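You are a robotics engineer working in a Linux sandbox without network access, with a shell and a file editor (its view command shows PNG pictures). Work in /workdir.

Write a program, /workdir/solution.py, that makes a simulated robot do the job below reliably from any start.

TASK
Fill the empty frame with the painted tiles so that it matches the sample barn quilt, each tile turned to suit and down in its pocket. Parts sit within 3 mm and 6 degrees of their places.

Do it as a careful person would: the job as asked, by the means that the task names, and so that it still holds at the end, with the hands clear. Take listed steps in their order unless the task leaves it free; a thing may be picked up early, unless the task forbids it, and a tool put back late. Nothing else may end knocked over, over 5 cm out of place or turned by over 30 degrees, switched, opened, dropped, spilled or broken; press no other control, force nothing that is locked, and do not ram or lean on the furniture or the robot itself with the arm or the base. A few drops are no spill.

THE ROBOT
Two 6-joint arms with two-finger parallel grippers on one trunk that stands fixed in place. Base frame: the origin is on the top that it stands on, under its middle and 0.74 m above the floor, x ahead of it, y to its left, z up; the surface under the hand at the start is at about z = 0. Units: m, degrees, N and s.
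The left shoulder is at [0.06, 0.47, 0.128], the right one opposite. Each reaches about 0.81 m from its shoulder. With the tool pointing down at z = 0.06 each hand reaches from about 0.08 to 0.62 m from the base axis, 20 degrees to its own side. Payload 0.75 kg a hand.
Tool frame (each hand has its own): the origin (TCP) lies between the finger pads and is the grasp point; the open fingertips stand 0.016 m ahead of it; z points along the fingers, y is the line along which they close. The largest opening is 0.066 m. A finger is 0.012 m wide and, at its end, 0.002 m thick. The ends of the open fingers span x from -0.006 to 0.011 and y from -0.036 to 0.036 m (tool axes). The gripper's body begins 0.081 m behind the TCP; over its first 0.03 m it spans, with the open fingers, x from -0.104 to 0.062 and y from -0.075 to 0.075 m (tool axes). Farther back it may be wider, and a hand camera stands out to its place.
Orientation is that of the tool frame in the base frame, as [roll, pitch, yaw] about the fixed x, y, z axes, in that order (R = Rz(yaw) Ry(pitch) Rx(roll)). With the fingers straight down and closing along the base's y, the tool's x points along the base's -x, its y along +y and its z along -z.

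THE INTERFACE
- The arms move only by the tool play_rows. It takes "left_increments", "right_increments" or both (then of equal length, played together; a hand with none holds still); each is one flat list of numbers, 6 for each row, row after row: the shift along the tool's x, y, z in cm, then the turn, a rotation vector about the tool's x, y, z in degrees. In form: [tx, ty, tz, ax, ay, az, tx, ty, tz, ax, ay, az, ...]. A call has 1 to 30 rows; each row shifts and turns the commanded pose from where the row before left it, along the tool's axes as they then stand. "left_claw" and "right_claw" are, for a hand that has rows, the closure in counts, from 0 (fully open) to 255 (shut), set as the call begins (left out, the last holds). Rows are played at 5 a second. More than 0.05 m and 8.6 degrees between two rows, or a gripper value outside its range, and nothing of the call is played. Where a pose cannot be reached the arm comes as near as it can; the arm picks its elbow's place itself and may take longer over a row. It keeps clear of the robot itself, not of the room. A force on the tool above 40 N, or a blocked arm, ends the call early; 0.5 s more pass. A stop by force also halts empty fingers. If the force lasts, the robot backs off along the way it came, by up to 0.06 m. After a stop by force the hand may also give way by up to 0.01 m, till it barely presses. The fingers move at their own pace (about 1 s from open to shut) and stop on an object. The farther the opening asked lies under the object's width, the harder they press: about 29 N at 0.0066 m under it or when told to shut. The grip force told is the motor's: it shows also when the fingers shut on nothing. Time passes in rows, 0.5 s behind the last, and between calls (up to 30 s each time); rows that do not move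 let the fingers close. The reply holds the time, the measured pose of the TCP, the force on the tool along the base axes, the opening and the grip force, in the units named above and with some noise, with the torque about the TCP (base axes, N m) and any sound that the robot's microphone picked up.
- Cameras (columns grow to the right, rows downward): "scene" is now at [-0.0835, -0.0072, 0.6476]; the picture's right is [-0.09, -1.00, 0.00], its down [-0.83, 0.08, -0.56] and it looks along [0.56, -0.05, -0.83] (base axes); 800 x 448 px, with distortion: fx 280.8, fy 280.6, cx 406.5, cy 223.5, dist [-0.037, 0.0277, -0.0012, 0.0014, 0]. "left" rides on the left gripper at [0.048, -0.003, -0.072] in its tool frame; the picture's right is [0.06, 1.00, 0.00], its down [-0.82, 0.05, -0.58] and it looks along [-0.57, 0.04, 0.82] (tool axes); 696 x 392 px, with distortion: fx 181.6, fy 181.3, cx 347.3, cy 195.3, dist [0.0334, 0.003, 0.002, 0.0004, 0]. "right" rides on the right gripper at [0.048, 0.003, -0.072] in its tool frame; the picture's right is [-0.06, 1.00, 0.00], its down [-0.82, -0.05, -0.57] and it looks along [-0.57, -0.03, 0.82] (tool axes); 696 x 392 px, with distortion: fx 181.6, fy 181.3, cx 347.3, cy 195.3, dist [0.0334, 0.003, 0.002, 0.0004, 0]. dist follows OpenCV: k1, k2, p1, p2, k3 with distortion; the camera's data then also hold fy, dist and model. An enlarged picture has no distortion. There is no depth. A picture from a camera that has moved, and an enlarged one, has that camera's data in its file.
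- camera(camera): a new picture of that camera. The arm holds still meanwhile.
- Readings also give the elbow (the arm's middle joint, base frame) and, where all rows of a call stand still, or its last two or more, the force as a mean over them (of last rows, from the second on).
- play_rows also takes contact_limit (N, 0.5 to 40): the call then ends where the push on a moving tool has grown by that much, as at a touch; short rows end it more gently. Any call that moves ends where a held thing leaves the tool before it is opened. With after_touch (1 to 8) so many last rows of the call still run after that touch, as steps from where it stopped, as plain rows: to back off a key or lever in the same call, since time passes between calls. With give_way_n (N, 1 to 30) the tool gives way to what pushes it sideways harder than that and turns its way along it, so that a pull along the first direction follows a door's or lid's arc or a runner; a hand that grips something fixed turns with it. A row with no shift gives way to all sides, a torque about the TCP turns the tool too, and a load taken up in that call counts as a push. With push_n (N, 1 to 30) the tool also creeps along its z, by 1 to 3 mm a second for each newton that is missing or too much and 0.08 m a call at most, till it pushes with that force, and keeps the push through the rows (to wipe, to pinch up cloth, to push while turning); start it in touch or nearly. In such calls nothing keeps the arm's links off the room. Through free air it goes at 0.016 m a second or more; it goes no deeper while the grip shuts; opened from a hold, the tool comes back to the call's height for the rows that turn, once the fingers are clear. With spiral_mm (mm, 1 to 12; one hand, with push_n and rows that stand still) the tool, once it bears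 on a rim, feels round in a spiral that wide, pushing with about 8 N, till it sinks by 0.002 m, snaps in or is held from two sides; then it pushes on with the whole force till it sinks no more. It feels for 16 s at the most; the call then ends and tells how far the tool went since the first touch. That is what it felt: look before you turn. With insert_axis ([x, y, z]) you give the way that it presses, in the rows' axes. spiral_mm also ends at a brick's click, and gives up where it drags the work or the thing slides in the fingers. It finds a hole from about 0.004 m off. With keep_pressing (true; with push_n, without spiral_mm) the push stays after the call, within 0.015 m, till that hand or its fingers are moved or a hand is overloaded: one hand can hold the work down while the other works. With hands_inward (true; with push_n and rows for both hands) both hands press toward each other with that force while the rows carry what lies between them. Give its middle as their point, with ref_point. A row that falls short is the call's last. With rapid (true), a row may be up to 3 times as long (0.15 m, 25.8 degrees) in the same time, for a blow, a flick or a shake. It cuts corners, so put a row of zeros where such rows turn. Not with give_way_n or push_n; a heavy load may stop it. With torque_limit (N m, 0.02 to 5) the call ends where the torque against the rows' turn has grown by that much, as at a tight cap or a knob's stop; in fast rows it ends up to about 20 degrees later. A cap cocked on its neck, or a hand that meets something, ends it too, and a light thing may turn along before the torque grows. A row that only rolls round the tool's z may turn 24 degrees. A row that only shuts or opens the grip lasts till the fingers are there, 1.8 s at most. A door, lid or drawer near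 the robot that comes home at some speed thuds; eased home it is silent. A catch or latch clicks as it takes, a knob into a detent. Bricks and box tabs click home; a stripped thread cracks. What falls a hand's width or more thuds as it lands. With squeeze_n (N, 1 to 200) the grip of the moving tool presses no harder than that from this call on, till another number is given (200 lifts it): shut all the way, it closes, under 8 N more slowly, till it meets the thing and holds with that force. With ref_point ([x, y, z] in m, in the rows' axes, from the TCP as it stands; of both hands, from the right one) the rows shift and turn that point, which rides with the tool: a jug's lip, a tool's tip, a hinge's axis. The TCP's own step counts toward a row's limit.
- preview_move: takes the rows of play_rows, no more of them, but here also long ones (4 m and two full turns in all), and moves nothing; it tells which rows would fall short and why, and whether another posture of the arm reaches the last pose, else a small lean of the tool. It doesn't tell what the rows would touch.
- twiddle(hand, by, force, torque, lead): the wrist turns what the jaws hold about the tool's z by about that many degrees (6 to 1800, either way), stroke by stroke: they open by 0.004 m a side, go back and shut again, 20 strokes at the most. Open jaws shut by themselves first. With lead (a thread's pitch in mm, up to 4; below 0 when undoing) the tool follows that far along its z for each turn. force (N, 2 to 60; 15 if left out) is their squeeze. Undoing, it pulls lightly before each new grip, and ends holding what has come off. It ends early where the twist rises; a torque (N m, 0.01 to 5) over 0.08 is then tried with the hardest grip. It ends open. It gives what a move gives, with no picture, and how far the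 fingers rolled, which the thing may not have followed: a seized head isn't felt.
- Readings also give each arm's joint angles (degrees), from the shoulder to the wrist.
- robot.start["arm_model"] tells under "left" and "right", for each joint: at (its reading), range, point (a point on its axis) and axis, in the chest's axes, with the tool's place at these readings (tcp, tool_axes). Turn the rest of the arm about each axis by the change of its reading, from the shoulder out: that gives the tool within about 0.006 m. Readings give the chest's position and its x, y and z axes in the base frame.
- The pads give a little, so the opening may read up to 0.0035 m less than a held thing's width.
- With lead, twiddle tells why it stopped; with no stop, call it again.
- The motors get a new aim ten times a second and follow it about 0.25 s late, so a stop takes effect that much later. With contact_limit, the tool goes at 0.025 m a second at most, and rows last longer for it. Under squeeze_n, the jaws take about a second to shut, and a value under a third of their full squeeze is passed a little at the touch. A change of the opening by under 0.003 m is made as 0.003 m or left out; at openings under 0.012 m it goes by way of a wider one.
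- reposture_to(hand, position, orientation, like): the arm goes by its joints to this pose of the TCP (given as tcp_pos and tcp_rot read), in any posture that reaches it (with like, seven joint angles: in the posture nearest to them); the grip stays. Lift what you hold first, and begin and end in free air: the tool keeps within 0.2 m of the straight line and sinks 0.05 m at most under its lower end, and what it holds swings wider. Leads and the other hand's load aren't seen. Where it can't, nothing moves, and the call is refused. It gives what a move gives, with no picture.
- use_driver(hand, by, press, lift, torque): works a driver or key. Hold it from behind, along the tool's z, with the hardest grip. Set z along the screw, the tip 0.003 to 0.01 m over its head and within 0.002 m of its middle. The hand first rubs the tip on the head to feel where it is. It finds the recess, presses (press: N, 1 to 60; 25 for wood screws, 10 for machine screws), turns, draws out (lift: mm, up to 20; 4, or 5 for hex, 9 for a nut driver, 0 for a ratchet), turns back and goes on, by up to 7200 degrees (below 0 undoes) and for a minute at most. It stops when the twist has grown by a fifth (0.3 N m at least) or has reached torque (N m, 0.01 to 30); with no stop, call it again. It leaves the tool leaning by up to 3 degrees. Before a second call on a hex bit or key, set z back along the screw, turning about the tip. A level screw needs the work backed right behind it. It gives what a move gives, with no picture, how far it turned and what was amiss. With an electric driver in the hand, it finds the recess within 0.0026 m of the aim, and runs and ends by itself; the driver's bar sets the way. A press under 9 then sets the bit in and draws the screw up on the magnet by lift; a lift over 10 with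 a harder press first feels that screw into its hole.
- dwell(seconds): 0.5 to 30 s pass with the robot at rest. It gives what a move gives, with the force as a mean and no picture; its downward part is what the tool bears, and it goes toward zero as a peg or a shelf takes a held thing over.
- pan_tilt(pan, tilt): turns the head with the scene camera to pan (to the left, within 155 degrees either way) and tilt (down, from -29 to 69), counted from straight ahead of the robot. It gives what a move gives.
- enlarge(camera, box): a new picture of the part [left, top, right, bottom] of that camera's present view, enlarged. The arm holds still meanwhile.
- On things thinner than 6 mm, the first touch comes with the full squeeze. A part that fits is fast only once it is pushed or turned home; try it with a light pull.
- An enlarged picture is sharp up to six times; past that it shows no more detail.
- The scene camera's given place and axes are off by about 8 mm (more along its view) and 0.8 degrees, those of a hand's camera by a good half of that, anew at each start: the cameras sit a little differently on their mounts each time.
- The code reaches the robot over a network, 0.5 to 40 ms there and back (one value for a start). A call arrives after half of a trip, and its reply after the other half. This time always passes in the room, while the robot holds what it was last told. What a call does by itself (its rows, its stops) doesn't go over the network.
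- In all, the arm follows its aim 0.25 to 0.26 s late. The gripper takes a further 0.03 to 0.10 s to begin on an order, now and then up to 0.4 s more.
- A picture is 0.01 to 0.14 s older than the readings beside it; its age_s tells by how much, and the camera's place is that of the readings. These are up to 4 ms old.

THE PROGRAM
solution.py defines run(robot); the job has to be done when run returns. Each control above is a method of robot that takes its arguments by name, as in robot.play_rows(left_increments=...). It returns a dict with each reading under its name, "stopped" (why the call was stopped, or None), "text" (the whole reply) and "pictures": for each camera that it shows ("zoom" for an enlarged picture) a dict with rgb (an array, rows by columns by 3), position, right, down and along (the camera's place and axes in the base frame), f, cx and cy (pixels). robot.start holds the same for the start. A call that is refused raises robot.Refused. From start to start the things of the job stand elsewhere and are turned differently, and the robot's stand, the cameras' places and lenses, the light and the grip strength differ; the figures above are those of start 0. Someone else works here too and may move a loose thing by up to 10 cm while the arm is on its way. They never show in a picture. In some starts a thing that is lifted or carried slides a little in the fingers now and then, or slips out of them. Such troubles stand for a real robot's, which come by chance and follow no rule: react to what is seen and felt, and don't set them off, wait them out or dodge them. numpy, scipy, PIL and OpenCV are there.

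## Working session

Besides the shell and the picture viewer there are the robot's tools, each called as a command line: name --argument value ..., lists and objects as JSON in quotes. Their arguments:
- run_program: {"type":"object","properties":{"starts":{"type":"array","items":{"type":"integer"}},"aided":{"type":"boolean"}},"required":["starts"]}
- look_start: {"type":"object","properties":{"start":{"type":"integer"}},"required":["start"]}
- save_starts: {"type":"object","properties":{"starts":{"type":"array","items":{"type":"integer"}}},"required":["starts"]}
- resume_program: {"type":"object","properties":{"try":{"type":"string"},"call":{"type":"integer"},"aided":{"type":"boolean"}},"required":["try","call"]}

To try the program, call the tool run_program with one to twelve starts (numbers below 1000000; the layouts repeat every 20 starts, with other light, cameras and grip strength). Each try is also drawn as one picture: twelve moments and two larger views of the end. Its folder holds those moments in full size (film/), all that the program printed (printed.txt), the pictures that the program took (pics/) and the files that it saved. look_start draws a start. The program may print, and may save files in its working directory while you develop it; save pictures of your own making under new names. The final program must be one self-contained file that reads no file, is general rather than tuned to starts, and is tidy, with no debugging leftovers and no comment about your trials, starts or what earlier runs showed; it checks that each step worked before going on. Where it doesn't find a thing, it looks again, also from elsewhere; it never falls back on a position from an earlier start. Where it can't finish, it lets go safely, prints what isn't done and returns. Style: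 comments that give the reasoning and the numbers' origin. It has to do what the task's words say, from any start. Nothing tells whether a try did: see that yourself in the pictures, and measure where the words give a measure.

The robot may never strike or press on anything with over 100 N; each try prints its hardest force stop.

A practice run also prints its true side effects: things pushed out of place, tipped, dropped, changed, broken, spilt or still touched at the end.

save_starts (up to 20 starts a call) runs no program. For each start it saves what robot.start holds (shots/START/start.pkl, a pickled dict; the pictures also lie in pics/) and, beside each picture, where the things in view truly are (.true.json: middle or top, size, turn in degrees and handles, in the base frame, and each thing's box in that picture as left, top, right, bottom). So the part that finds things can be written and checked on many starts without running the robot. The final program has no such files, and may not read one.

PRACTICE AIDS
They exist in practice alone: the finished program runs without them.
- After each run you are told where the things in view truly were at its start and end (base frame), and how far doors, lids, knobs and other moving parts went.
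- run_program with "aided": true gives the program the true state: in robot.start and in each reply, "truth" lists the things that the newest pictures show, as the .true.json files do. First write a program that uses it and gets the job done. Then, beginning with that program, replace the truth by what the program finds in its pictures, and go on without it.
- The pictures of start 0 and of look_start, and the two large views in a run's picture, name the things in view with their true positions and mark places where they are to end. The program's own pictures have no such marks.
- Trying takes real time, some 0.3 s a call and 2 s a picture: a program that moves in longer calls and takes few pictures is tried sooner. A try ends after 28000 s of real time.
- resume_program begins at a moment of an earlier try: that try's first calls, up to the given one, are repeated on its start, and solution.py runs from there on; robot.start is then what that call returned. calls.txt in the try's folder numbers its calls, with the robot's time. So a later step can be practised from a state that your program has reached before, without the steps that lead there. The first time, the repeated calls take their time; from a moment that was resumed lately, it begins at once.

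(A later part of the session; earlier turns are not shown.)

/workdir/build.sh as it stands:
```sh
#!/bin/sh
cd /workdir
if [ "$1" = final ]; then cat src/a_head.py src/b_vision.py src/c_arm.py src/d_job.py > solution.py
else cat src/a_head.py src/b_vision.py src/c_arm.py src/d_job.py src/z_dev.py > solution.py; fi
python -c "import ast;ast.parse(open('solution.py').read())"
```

```bash
cd /workdir; sed -n 1,330p src/d_job.py
```

```text
# ------------------------------------------------------------------- the job

GRIP_DEPTH = 6 * MM     # deeper, a finger would meet the rim or jam between two tiles
DEEPEST_GRIP = 10.5 * MM    # with a finger on the rim, the tile is then still just in its pocket
RELEASE_OPENING = 43 * MM
ENTRY_GAP = 2.1 * MM    # between a tile's leading corner and its walls: three times the arm's scatter
HOVER = TILE_HEIGHT + 10 * MM       # of that corner over the floor, while the hand takes aim
CATCH_HEIGHT = 6 * MM   # from here up to a divider's top, an edge of the tile can hang on it
FLAT = 4.5 * DEG        # a tile needs at least 6 degrees to stick in its pocket
# The steep leans are for a tile on edge; they keep the hand's camera before its top.
LEANS = np.array([0, 10, -10, 20, -20, 30, -30, 45, 60, 75]) * DEG
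HAND = Block(np.eye(4), (-0.104, -0.075, -0.2), (0.075, 0.075, -0.085))     # from the fingertips
HAND_CORNERS = np.array(list(itertools.product(*zip(HAND.low, HAND.high))))
LOOSE_TOP = BOARD_Z + TILE_HEIGHT
SEARCH_PLACES = ((0.36, 0.46), (0.47, 0.27), (0.42, 0.08), (0.29, 0.05), (0.19, 0.1), (0.28, 0.3))
HANDOVER_COST = 3       # against about 1 for a stretched arm, a leaning hand or a tight gap
MOST_STEPS = 70         # the job takes some twenty, handovers included
MOST_SETBACKS = 8       # in a row


class Tile:
    def __init__(self, kind, placed):
        self.kind, self.pose = kind, placed


def grip_pose(side, lean):
    """The fingertips in the tile's frame: on one of its four sides, leaning
    about the line along which they close."""
    return pose(-UP * GRIP_DEPTH, UP * side * np.pi / 2) @ DOWN @ pose(turn=(0, lean, 0))


def over(tile, grip, clearance):
    """The fingertips, drawn up from their grip along the tile's sides till they clear it."""
    tips = tile.pose @ grip_pose(*grip)
    way = unit(UP - tips[2, 1] * tips[:3, 1])
    return shifted(tips, way * (clearance + np.max((apply(tile.pose, TILE_CORNERS) - tips[:3, 3]) @ way)))


def laying_grip(held):
    """The fingertips, seen from where the held tile is to lie. The hand leans by 30 degrees
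    at most; beyond that the tile is tipped on an edge, and settles flat as it is let go."""
    hand = inverse(held)
    tipped = pose(turn=max(0, tilt_of(hand @ DOWN) - 30 * DEG) * unit(np.cross(UP, hand[:3, 2]) + 1e-12))
    return shifted(tipped, -UP * (TILE_HEIGHT + foot_corners(tipped)[:, 2].min())) @ hand


def at_travel_height(tips):
    return shifted(tips, UP * max(0, TRAVEL_Z - tips[2, 3]))


def at_rim(pocket):
    """Whether the pocket touches the rim, along the frame's x and along its y."""
    return np.isin(pocket, (0, 3))


def near_any(placed, tiles, distance=0.012):
    return any(np.linalg.norm(tile.pose[:2, 3] - placed[:2, 3]) < distance for tile in tiles)


class Job:
    def __init__(self, robot):
        self.robot = robot
        self.arms = [Arm(robot, "left"), Arm(robot, "right")]
        self.head = np.eye(4)   # how the head camera is off its stated seat
        self.overview = self.frame = self.pattern = self.sample = None
        self.loose = []
        self.seated = {}
        self.failures = []      # (place, arm, what) of attempts that did not work
        self.surveyed = False   # nothing has been touched since the last survey
        self.vain_searches = 0

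    # The head camera

    def head_view(self, low, high):
        """An enlarged view of a box of the room."""
        corners = np.array(list(itertools.product(*zip(low, high))))
        pixels = self.overview.project(corners)
        size = self.overview.free.shape[::-1]
        box = np.r_[np.maximum(pixels.min(0), 0), np.minimum(pixels.max(0), size)]
        picture = self.robot.enlarge(camera="scene", box=box.astype(int).tolist())["pictures"]["zoom"]
        return View(picture, camera_pose(picture) @ self.head)

    def find_frame_and_sample(self):
        for pan, tilt in ((0, 54), (-8, 48), (8, 60), (5, 50)):
            self.robot.pan_tilt(pan=pan, tilt=tilt)
            picture = self.robot.camera(camera="scene")["pictures"]["scene"]
            self.overview, self.head = View(picture, camera_pose(picture)), np.eye(4)
            view = self.head_view((0.14, -0.22, 0), (0.48, 0.22, 0.03))
            guess = spot_frame(view, pose((0.31, 0, FLOOR_Z)), (0.09, 0.14), np.arange(-24, 25, 3) * DEG)
            fit = fit_edges(view, guess, frame_edges, (5, 3, 2, 1, 1), guess, spread(20, 3))
            if fit.share < 0.5:
                continue
            # The frame lies level on the board, which shows how the camera is off.
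            self.frame = pose((*fit.pose[:2, 3], FLOOR_Z), UP * yaw_of(fit.pose))
            self.head = inverse(view.camera) @ self.frame @ inverse(fit.pose) @ view.camera
            sample = read_sample(self.head_view((0.52, -0.26, 0), (0.72, 0.26, 0.25)))
            if sample:
                self.pattern, self.sample = sample
                return
        raise Trouble("the frame or the sample was not found")

    def seat(self, pocket, frame=None):
        """The pose of the tile that belongs in the pocket."""
        frame = self.frame if frame is None else frame
        return frame @ pose(pocket_middle(pocket) + UP * TILE_HEIGHT, UP * self.pattern[pocket][1])

    def tiles(self):
        return self.loose + list(self.seated.values())

    def blocks(self, but=None):
        return [tile_block(tile.pose) for tile in self.tiles() if tile is not but]

    def poses_of(self, kind, but=None):
        return [tile.pose for tile in self.tiles() if tile.kind == kind and tile is not but]

    def missing_kinds(self):
        wanted = [kind for kind, _ in self.pattern.values()]
        return [kind for kind in KEY_COLOURS if len(self.poses_of(kind)) < wanted.count(kind)]

    def add_level_tiles(self, view, middle, half):
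        found = []
        for kind in self.missing_kinds():
            for guess in spot_tiles(view, kind, middle, half):
                if not near_any(guess, self.tiles()):
                    fit = fit_tile(view, guess, kind, spread((10, 10, 8), 15))
                    found.append((fit.share, Tile(kind, fit.pose)))
        for share, tile in sorted(found, key=lambda entry: -entry[0]):
            # Halves of neighbouring tiles can look like one more tile between them,
            # so one that overlaps others has to be seen all round.
            overlaps = near_any(tile.pose, self.tiles(), 0.034)
            if share > (0.85 if overlaps else 0.6) and not near_any(tile.pose, self.tiles()):
                self.loose.append(tile)

    def add_upended_tiles(self, view, middle, half):
        for kind in self.missing_kinds():
            for placed in spot_upended(view, kind, middle, half, self.poses_of(kind)):
                if not near_any(placed, self.tiles(), 0.02):
                    self.loose.append(Tile(kind, placed))

    def add_tiles(self, looks):
        """Adds the missing tiles that these looks show. Each is a view, and the
        middle and half size of the area in which tops are sought."""
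        for add in (self.add_level_tiles, self.add_upended_tiles):
            for view, middle, half in looks:
                view.hide(apply(self.sample, SQUARE * 2.1 * PITCH))
                add(view.behind(self.blocks() + frame_blocks(self.frame)), middle, half)

    def check_seated(self, view):
        """Takes tiles off the list of seated ones if the view does not show them so."""
        fits = {pocket: fit_tile(view.behind(self.blocks(tile) + frame_blocks(self.frame)),
                                 tile.pose, tile.kind, spread((3, 3, 1), 5))
                for pocket, tile in self.seated.items()}
        offs = {pocket: twist(self.seat(pocket), fit.pose) for pocket, fit in fits.items() if fit.share > 0.6}
        # What all tiles are off by is the camera's error.
        common = np.median([np.zeros(2)] + [off[:2] for off in offs.values()], axis=0)
        for pocket, fit in fits.items():
            off = offs.get(pocket)
            if off is None:
                del self.seated[pocket]
            elif np.linalg.norm(off[:2] - common) > 3 * MM or np.abs(off[3:]).max() > FLAT:
                self.loose.append(Tile(self.seated.pop(pocket).kind, fit.pose))

    def search(self, arm, former):
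        """Has a hand look from above for missing tiles on its side of the table,
        first where they last lay. It sees a strip from 0.09 behind it to 0.05 ahead."""
        places = [tile.pose[:2, 3] + (0.02, 0) for tile in former if tile.pose[1, 3] * arm.outwards > 0
                  and not near_any(tile.pose, self.tiles())]
        # After each search in vain the places shift, in a direction that turns by the golden angle.
        shift = 0.05 * min(self.vain_searches, 1) * pose(turn=UP * 2.4 * self.vain_searches)[:2, 0]
        places += [(x, y * arm.outwards) + shift for x, y in SEARCH_PLACES]
        for x, y in places:
            tips = arm.drawn_in(pose((np.clip(x, 0.19, 0.47), y, 0.12)) @ DOWN)
            if self.missing_kinds() and arm.elbow_out(tips) < FOOT_EDGE and self.crowding(arm, tips) < 2:
                arm.travel(tips, FULL_OPENING)
                self.add_tiles([(arm.look(WIDE_VIEW), (*tips[:2, 3], LOOSE_TOP), (0.16, 0.24))])
        arm.park()

    def survey(self):
        """Checks that the seated tiles are still there and finds all the others."""
        for arm in self.arms:
            arm.park()
        former, self.loose = self.loose, []
        middle = self.frame[:3, 3]
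        view = self.head_view(middle - (0.13, 0.13, 0), middle + (0.13, 0.13, 0.04))
        self.check_seated(view)
        if self.missing_kinds():
            self.add_tiles([(view, middle + UP * (TILE_HEIGHT + DIVIDER_HEIGHT / 2), (HALF_FRAME, HALF_FRAME))] + [
                (self.head_view((0.07, -0.04 * side, 0), (0.62, 0.58 * side, 0.03)),
                 (0.34, 0.28 * side, LOOSE_TOP), (0.27, 0.3)) for side in (1, -1)])
        for arm in self.arms:
            self.search(arm, former)
        self.vain_searches = self.vain_searches + 1 if self.missing_kinds() else 0
        self.surveyed = True

    # Calibration

    def calibrate(self, arm):
        """Finds the fingertips in the hand's picture, then looks at the frame from all round."""
        for y, z in ((0.3, 0.16), (0.36, 0.12), (0.22, 0.2), (0.46, 0.1)):
            arm.travel(pose((0.33, y * arm.outwards, z)) @ DOWN, FULL_OPENING)
            if arm.find_fingers():
                break
        else:
            raise Trouble(f"the {arm.side} fingertips were not found")
        good = 0
        # Shift from the frame's middle towards this arm's side, height, yaw and lean.
        for x, y, z, yaw, lean in ((-0.02, 0.06, 0.15, 0, 0), (0, 0.08, 0.1, -90, -15), (0.05, 0.05, 0.08, -160, 0),
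                                   (-0.05, 0.03, 0.07, 60, 12), (-0.04, 0.07, 0.06, -30, 0),
                                   (-0.04, 0.05, 0.13, -45, 0), (0, 0.06, 0.12, -120, 0)):
            place = np.r_[self.frame[0, 3] + x, self.frame[1, 3] + y * arm.outwards, z]
            target = pose(place, UP * yaw * DEG * arm.outwards) @ DOWN @ pose(turn=(0, lean * DEG, 0))
            arm.travel(arm.drawn_in(target))
            view = arm.look()
            near = 0.05 if good == 0 else 0.018
            guess = spot_frame(view, self.frame, (near, near), yaw_of(self.frame) + np.arange(-8, 9, 2) * DEG,
                               np.arange(-2, 3) * near / 4)
            fit = fit_edges(view, guess, frame_edges, (7, 5, 3, 2, 1, 1), guess, spread(15, 4))
            if fit.share > 0.55 and fit.count > 60:
                arm.learn_errors(fit, self.frame)
                good += 1
            if good == 4:
                break
        if good < 3:
            raise Trouble(f"the {arm.side} hand's camera did not find the frame")
        arm.park()

    # Planning

    def failed(self, placed, arm, what):
        return sum(np.linalg.norm(place - placed[:2, 3]) < 0.015 and (who, did) == (arm, what)
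                   for place, who, did in self.failures)

    def crowding(self, arm, tips):
        """0 while the gripper's body is well clear of the tiles' tops, the easel and the
        wall; growing as it comes near; infinite where it might touch them, the
        arm's own foot or the pole of the head camera."""
        body, corners = Block(tips, HAND.low, HAND.high), apply(tips, HAND_CORNERS)
        easel = apply(self.sample, [(x, y, 0) for x in np.arange(-0.1, 0.12, 0.03)
                                    for y in np.arange(-0.1, 0.11, 0.04)])
        columns = [(*foot, z) for foot in (arm.shoulder()[:2], (-0.025, 0)) for z in (0.05, 0.1, 0.15, 0.2)]
        gaps = np.array([corners[:, 2].min() - LOOSE_TOP, body.distance(easel).min()])
        if gaps.min() < 0.008 or body.distance(columns).min() < 0.07:
            return np.inf
        overhang = np.abs(corners[:, 1]).max() - abs(arm.shoulder()[1]) - FOOT_EDGE
        return np.sum((np.maximum(0, 0.028 - gaps) / 0.005) ** 2) + (max(0, overhang) / 0.03) ** 2

    def finger_room(self, tile, side):
        """The widest opening, up to 56 mm, at which the fingers pass the tile's neighbours."""
        foot = pose(self.sample[:3, 3] * (1, 1, 0), UP * yaw_of(self.sample))
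        blocks = [tile_block(other.pose) for other in self.tiles() if other is not tile
                  and np.linalg.norm(other.pose[:3, 3] - tile.pose[:3, 3]) < 0.08]
        blocks += frame_blocks(self.frame) + [Block(foot, (-0.06, -0.115, 0), (0.1, 0.115, 0.05))]
        for opening in np.arange(56, 43, -2) * MM:
            points = np.vstack([finger_points(opening, end, *np.meshgrid((-1, 1), (0, 1), (0, GRIP_DEPTH, 0.02)))
                                .reshape(-1, 3) for end in (-1, 1)])
            points = apply(tile.pose @ grip_pose(side, 0), points)
            if min(block.distance(points).min() for block in blocks) > 1.5 * MM:
                break
        return opening

    def pick_costs(self, arm, tile):
        """{(side, lean): cost} of the grips with which the arm can take the tile."""
        costs = {}
        if np.linalg.norm(tile.pose[:3, 3] - arm.shoulder()) > 0.75:
            return costs
        for side in range(4):
            tightness = (56 * MM - self.finger_room(tile, side)) / (6 * MM)
            for lean in LEANS:
                tips = tile.pose @ grip_pose(side, lean)
                if tilt_of(tips @ DOWN) > 40 * DEG:
                    continue
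                cost = max(arm.strain(tips), arm.strain(at_travel_height(tips)))
                cost += self.crowding(arm, tips) + (lean / (20 * DEG)) ** 2
                if cost < np.inf:
                    costs[side, lean] = cost / 2 + tightness ** 2 + 2 * self.failed(tile.pose, arm, ("pick", side))
        return costs

    def place_costs(self, arm, pocket):
        """{(side, lean): cost} of the grips with which the arm can fill the pocket.

        A hand that leans by 20 degrees rises or sinks as it slides the tile to
        its walls, which is worse than a handover.
        """
        costs = {}
        seat = self.seat(pocket)
        for side, lean in itertools.product(range(4), LEANS[:5]):
            tips = self.entry(arm, pocket, self.frame, ENTRY_GAP, 0) @ grip_pose(side, lean)
            cost = max(arm.strain(tips), arm.strain(at_travel_height(tips)))
            if cost < np.inf:
                beside = sum(near_any(shifted(seat, end * PITCH * tips[:3, 1]), self.seated.values())
                             for end in (-1, 1))
                costs[side, lean] = (cost + 0.5 * beside + abs(lean / (10 * DEG)) ** 3
                                     + 4 * self.failed(seat, arm, ("insert", side % 2)))
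        return costs

    def best_way(self, picks, places):
        """(cost, arm, grip, direct): straight into the pocket, or else to be handed over."""
        ways = [(np.inf, None, None, False)]
        easiest = min([cost for costs in places.values() for cost in costs.values()], default=0)
        for arm, costs in picks.items():
            for grip, cost in costs.items():
                ways.append((cost + places[arm].get(grip, np.inf), arm, grip, True))
                ways.append((cost + HANDOVER_COST + easiest, arm, grip, False))
        return min(ways, key=lambda way: way[0])

    def pick_options(self, tile):
        return {arm: self.pick_costs(arm, tile) for arm in self.arms}

    def place_options(self, pocket):
        return {arm: self.place_costs(arm, pocket) if pocket else {} for arm in self.arms}

    def plan(self):
        """The next pocket and its tile.

        Pockets are filled row by row, so that one finger always has a free
        side. Tiles are shared out so that few have to change hands.
        """
        empty = [pocket for pocket in POCKETS if pocket not in self.seated]
        for pocket in empty:
            kind = self.pattern[pocket][0]
            tiles = [tile for tile in self.loose if tile.kind == kind]
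            pockets = [p for p in empty if self.pattern[p][0] == kind]
            places = [self.place_options(p) for p in pockets]
            # When tiles are short, the earlier pockets get them.
            costs = np.array([[min(self.best_way(picks, place)[0] + 20 * k, 1000) for k, place in enumerate(places)]
                              for picks in map(self.pick_options, tiles)]).reshape(len(tiles), len(pockets))
            for t, p in zip(*linear_sum_assignment(costs)):
                if pockets[p] == pocket and costs[t, p] < 1000:
                    return pocket, tiles[t]
```

```bash
cd /workdir; sed -n 331,640p src/d_job.py
```

```text
        raise Trouble("no tile in reach for the empty pockets")

    def take_turn(self, arm):
        """Only one arm at a time works over the board."""
        for other in self.arms:
            if other is not arm:
                other.park()

    # Taking and carrying

    def refind(self, arm, tile, search):
        """Measures a loose tile with the hand's camera."""
        view = arm.look().behind(self.blocks(tile) + frame_blocks(self.frame))
        guesses, place = [tile.pose], tile.pose[:3, 3]
        if search:
            for guess in spot_tiles(view, tile.kind, place, (0.025, 0.025)):
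                turn = UP * wrapped(yaw_of(guess) - yaw_of(tile.pose))
                guesses.insert(0, pose(guess[:3, 3], pose(turn=turn)[:3, :3] @ tile.pose[:3, :3]))
            guesses = itertools.chain(
                guesses, spot_upended(view, tile.kind, place, (0.04, 0.04), self.poses_of(tile.kind, tile)))
        best = Fit(tile.pose, 0.0, 0, None)
        for guess in guesses:
            best = max(best, fit_tile(view, guess, tile.kind, spread(10, 12)), key=lambda fit: fit.share)
            if best.share > 0.85:
                break
        if best.share < 0.65:
            raise Trouble(f"the {tile.kind} tile is not where it was")
        tile.pose = best.pose

    def approach(self, tile, pocket):
        """Brings a hand over the tile and looks; if it lies otherwise than was thought,
        the grip is chosen anew. Returns the arm, the grip and whether it suits the pocket."""
        for _ in range(3):
            _, arm, grip, direct = self.best_way(self.pick_options(tile), self.place_options(pocket))
            if arm is None:
                raise Trouble(f"the {tile.kind} tile is out of reach")
            supposed = tile.pose
            self.take_turn(arm)
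            self.failures.append((supposed[:2, 3], arm, ("pick", grip[0])))
            arm.travel(at_travel_height(over(tile, grip, 24 * MM)), self.finger_room(tile, grip[0]))
            self.refind(arm, tile, search=True)
            self.failures.pop()
            if np.linalg.norm(difference(supposed, tile.pose)[3:]) < 20 * DEG:
                return arm, grip, direct
        raise Trouble(f"it is not clear how the {tile.kind} tile lies")

    def pick(self, arm, tile, grip):
        """Looks again from close by, and takes the tile."""
        hold = grip_pose(*grip)
        self.failures.append((tile.pose[:2, 3], arm, ("pick", grip[0])))
        arm.move((over(tile, grip, 9 * MM), 7 * MM))
        self.refind(arm, tile, search=False)
        self.surveyed = False
        if arm.gap < 49 * MM:
            arm.place(over(tile, grip, 3 * MM), 2 * MM, 0.6 * MM)
        if arm.lower(tile.pose @ hold, 3 * MM, 1.3 * MM) > 2.5 * MM:
            raise Trouble("the fingers did not get down beside the tile")
        slip = difference(inverse(hold), inverse(arm.tips()) @ tile.pose)
        # Closing centres the tile and squares it with the pads.
        arm.tile, arm.held = tile, inverse(hold) @ pose(slip[:3] * (1 - np.abs(hold[:3, 1]).round()))
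        self.loose.remove(tile)
        arm.set_opening(0)
        if not arm.grips():
            raise Trouble("the fingers did not close on the tile's sides")
        self.failures.pop()

    def measure_held(self, arm, view):
        """Measures the held tile, which may have slid or tipped between the pads."""
        tips = arm.tips()
        across = np.abs(arm.held[1, :3]).round()
        sigma = np.r_[5 * MM - 4.3 * MM * across, 1.5 * DEG + 8 * DEG * across]
        fit = fit_tile(view, tips @ arm.held, arm.tile.kind, sigma)
        for slide in (8 * MM, -8 * MM, 15 * MM, -15 * MM):
            if fit.share < 0.75:
                other = fit_tile(view, tips @ pose((slide, 0, 0)) @ arm.held, arm.tile.kind, 2 * sigma)
                fit = max(fit, other, key=lambda f: f.share)
        if fit.share < 0.6 or not arm.grips():
            raise Trouble("the tile does not sit in the fingers")
        arm.held = inverse(tips) @ fit.pose

    def let_go(self, arm, opening):
        arm.set_opening(opening)
        arm.tile = None
        here = arm.tips()
        arm.move((here @ pose(-UP * 8 * MM), 3 * MM), (arm.drawn_in(shifted(here, UP * 0.028), 0), 7 * MM))

    def set_down(self, arm):
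        """Lays the held tile on the table before the board, where both arms reach."""
        tile = arm.tile

        def cost(spot):
            tips = spot @ laying_grip(arm.held)
            room = min([0.075] + [np.linalg.norm(spot[:2, 3] - other.pose[:2, 3]) for other in self.loose])
            return (arm.strain(at_travel_height(tips)) + min(8, self.crowding(arm, tips))
                    + ((0.075 - room) / 0.007) ** 2 + 3 * self.failed(spot, arm, "set down")
                    + 10 * abs(spot[1, 3]) + 0.2 * abs(yaw_of(tips @ DOWN)))

        # 0.172 from the frame's middle, a tile is just clear of the board's edge.
        spot = min((pose((self.frame[0, 3] - 0.172, y, TILE_HEIGHT), UP * yaw)
                    for y in np.arange(-5, 6) * 0.03 for yaw in np.arange(0, 360, 15) * DEG), key=cost)
        self.failures.append((spot[:2, 3], arm, "set down"))
        arm.travel(shifted(spot, UP * 0.012) @ laying_grip(arm.held))
        with contextlib.suppress(Trouble):      # it has to be put down even so
            self.measure_held(arm, arm.look())
        # The table is known by the hand's staying behind its aim.
        for depth in (5, 10, 15):
            arm.move((shifted(spot, -UP * depth * MM) @ laying_grip(arm.held), 2.5 * MM), fine=True)
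            tile.pose = arm.tips() @ inverse(laying_grip(arm.held))
            if tile.pose[2, 3] > spot[2, 3] - (depth - 3) * MM:
                break
        arm.play([arm.joints + arm.band(arm.joints)[0]])
        self.loose.append(tile)
        self.let_go(arm, 52 * MM)
        self.failures.pop()

    # Seating

    def measure_frame(self, view, tile_pose):
        """The frame as the arm's model places it near this pose."""
        others = [tile_block(other, 1.5 * MM) for other in [tile_pose] + [tile.pose for tile in self.loose]]
        return refit_frame(view.behind(others), self.frame, [self.seat(pocket, np.eye(4)) for pocket in self.seated])

    def entry(self, arm, pocket, frame, gaps, height, most_tilt=np.inf):
        """The tile tipped towards one corner, which stands gaps off its two walls
        and height over the floor.

        The corner points to a rim if there is one: that is high enough to guide
        an almost level tile. Towards a divider it takes 6 degrees to get the
        corner in before the far edge touches down.
        """
        low = np.where(at_rim(pocket), np.sign(pocket_middle(pocket)[:2]), (-1, arm.outwards))
        tilts = np.minimum(np.where(at_rim(pocket), 3, 6) * DEG, most_tilt)
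        corner = pocket_middle(pocket) + np.r_[low * (HALF_POCKET - gaps), height]
        return (frame @ pose(corner, np.cross(UP, np.r_[low * tilts, 0]))
                @ pose(np.r_[-low * HALF_TILE, TILE_HEIGHT], UP * self.pattern[pocket][1]))

    def take_aim(self, arm):
        """Measures the held tile and the frame in one picture; returns the frame."""
        view = arm.look()
        self.measure_held(arm, view)
        fit = self.measure_frame(view, arm.tips() @ arm.held)
        if fit.share < 0.5 or fit.count < 25:
            return self.frame
        in_hand = inverse(arm.tips()) @ fit.pose
        arm.learn_errors(fit, self.frame)
        return arm.tips() @ in_hand

    def slide_in(self, arm, pocket, frame, firmness):
        """Lowers one corner into the pocket, slides it to the walls, and goes down along them."""
        def tips_at(*entry):
            return self.entry(arm, pocket, frame, *entry) @ inverse(arm.held)

        rims = at_rim(pocket)
        # Aiming three times the arm's scatter beyond a wall presses on it with 2 to 3 N.
        beyond = -np.where(rims, 2.2, 3) * MM * firmness
        arm.place(tips_at(ENTRY_GAP, TILE_HEIGHT + 3 * MM), 3 * MM, 1.2 * MM)
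        arm.place(tips_at(ENTRY_GAP, RIM_HEIGHT + 2 * MM), 2.5 * MM, 0.9 * MM)
        # Each slide is made 3 mm under its wall's top, with the far edge still clear.
        if rims.any():
            height = RIM_HEIGHT - 3.3 * MM
            arm.lower(tips_at(ENTRY_GAP, height), 2 * MM, 1 * MM)
        if not rims.all():
            height = DIVIDER_HEIGHT - 2.8 * MM
            arm.lower(tips_at(np.where(rims, beyond, ENTRY_GAP), height), 1.5 * MM, 0.8 * MM, slide=rims.any())
        # The push on the walls is eased on the way down, or their friction would hold the tile up.
        arm.move((arm.level(tips_at(beyond, height)), 1.5 * MM), (tips_at(beyond, 2.5 * MM, 3 * DEG), 1.5 * MM),
                 (tips_at(0.3 * MM, -1.5 * MM, 1.5 * DEG), 2 * MM), fine=True)

    def insert(self, arm, pocket, grip):
        """Seats the held tile; it is let go only once all its corners are down."""
        tile = arm.tile
        self.failures.append((self.seat(pocket)[:2, 3], arm, ("insert", grip[0] % 2)))
        arm.travel(self.entry(arm, pocket, self.frame, ENTRY_GAP, HOVER) @ inverse(arm.held))
        for firmness in (1, 1.5, 1, 2):
            frame = self.take_aim(arm)
            shift = difference(grip_pose(*grip), inverse(arm.held))
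            if inverse(arm.held)[2, 3] < -DEEPEST_GRIP or abs(shift[4]) > 12 * DEG:
                raise Trouble("the tile has shifted too far in the fingers")
            self.slide_in(arm, pocket, frame, firmness)
            self.measure_held(arm, arm.look().behind(self.blocks() + frame_blocks(frame)))
            heights = apply(inverse(frame), foot_corners(arm.tips() @ arm.held))[:, 2]
            if np.sort(heights)[-2] < CATCH_HEIGHT - 0.8 * MM:     # the lower end of the highest edge
                break
            arm.move((shifted(arm.tips(), UP * (HOVER - heights.min())), 4 * MM))
        else:
            raise Trouble("the tile does not go into its pocket")
        tile.pose = arm.tips() @ arm.held
        self.let_go(arm, RELEASE_OPENING)
        if not self.confirm(arm, tile, pocket):
            raise Trouble("the tile does not lie flat in its pocket")
        self.failures.pop()

    def confirm(self, arm, tile, pocket):
        """Counts the tile as seated if the hand's camera shows it flat in its pocket."""
        view = arm.look()
        frame = self.measure_frame(view, tile.pose).pose
        seat = self.seat(pocket, frame)
        view = view.behind(self.blocks(tile) + frame_blocks(frame))
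        fit = fit_tile(view, seat, tile.kind, spread(5, 8))
        if fit.share < 0.85:
            fit = max(fit, fit_tile(view, tile.pose, tile.kind, spread(5, 8)), key=lambda f: f.share)
        if fit.share < 0.6:
            return False
        # A tile that lies on the dividers stands 4 to 8 mm high.
        off = difference(seat, fit.pose)
        if np.abs(off[:3]).max() > 3 * MM or np.abs(off[3:]).max() > FLAT:
            tile.pose = fit.pose
            return False
        if tile in self.loose:
            self.loose.remove(tile)
        tile.pose, self.seated[pocket] = self.seat(pocket), tile
        return True

    def inspect(self, tile, pocket):
        """Has the nearer hand look whether a tile that the head saw at its pocket is down in it."""
        above = [(arm, shifted(self.seat(pocket) @ grip_pose(side, lean), UP * 0.032))
                 for arm in self.arms for side in range(4) for lean in LEANS[:3]]
        arm, tips = min(above, key=lambda way: way[0].strain(at_travel_height(way[1])) + 10 * tilt_of(way[1] @ DOWN))
        self.take_turn(arm)
        arm.travel(tips, 50 * MM)
        return self.confirm(arm, tile, pocket)

    def own_pocket(self, tile):
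        """The empty pocket at which the tile lies, if it is the right one and rightly turned."""
        for pocket in POCKETS:
            seat = self.seat(pocket)
            if (pocket not in self.seated and self.pattern[pocket][0] == tile.kind and near_any(seat, [tile])
                    and abs(difference(seat, tile.pose)[5]) < 15 * DEG and tilt_of(tile.pose) < 30 * DEG):
                return pocket
        return None

    # The course of the job

    def carry(self, tile, pocket):
        """Takes the tile to its pocket, or else to the table between the arms."""
        arm, grip, direct = self.approach(tile, pocket)
        self.pick(arm, tile, grip)
        if direct:
            self.insert(arm, pocket, grip)
        else:
            self.set_down(arm)

    def step(self):
        """Clears a stray tile off the frame, else reseats one, else fills the next pocket."""
        on_frame = [tile for tile in self.loose
                    if np.abs((inverse(self.frame) @ tile.pose)[:2, 3]).max() < 2 * PITCH + 1.2 * HALF_TILE]
        strays = [tile for tile in on_frame if self.own_pocket(tile) is None]
        if strays:
            self.carry(max(strays, key=lambda stray: stray.pose[2, 3]), None)
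            self.survey()       # it may have hidden others
        elif on_frame:
            tile, pocket = on_frame[0], self.own_pocket(on_frame[0])
            if not self.inspect(tile, pocket):
                self.carry(tile, pocket)
        else:
            pocket, tile = self.plan()
            self.carry(tile, pocket)

    def free_hands(self):
        """Puts down whatever is still held and takes both arms out of the way."""
        for arm in self.arms:
            if arm.tile and not arm.grips():
                # It has slipped out, or is pinched askew at the place where it lay.
                arm.tile = None
                arm.set_opening(max(arm.gap + 6 * MM, 12 * MM))
            arm.regain_command()
            if arm.tile:
                self.set_down(arm)
        for arm in self.arms:
            arm.park()
            arm.reposture(arm.parking)      # a stop changes the command of the resting arm, too

    def do(self):
        for arm in self.arms:
            arm.reposture(arm.parking)
        self.find_frame_and_sample()
        for arm in self.arms:
            self.calibrate(arm)
        setbacks, upset = 0, True
        for _ in range(MOST_STEPS):
            done = len(self.seated)
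            try:
                if upset or (done == len(POCKETS) and not self.surveyed):
                    self.free_hands()
                    self.survey()
                    upset = False
                if len(self.seated) == len(POCKETS):
                    return
                self.step()
            except (Trouble, self.robot.Refused) as trouble:
                print("Looking again:", trouble)
                setbacks, upset = setbacks + 1, True
            if len(self.seated) > done:
                setbacks = 0
            if setbacks == MOST_SETBACKS:
                return


def run(robot):
    job = Job(robot)
    try:
        job.do()
    except (Trouble, robot.Refused) as trouble:
        print("Stopped:", trouble)
    for _ in range(4):
        with contextlib.suppress(Trouble, robot.Refused):
            job.free_hands()
            break
    missing = [pocket for pocket in POCKETS if pocket not in job.seated]
    print(f"Not done: pockets (row, column) {missing}." if missing else "The quilt is complete.")
```

```bash
cd /workdir; sed -i 's/^_DROPS = .*/_DROPS = set()/; s/^_UPEND = .*/_UPEND = set()/' src/z_dev.py; ./build.sh; grep -n "^_DROPS\|^_UPEND" solution.py; cp -r src src_017
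```

```text
1727:_DROPS = set()
1728:_UPEND = set()
```

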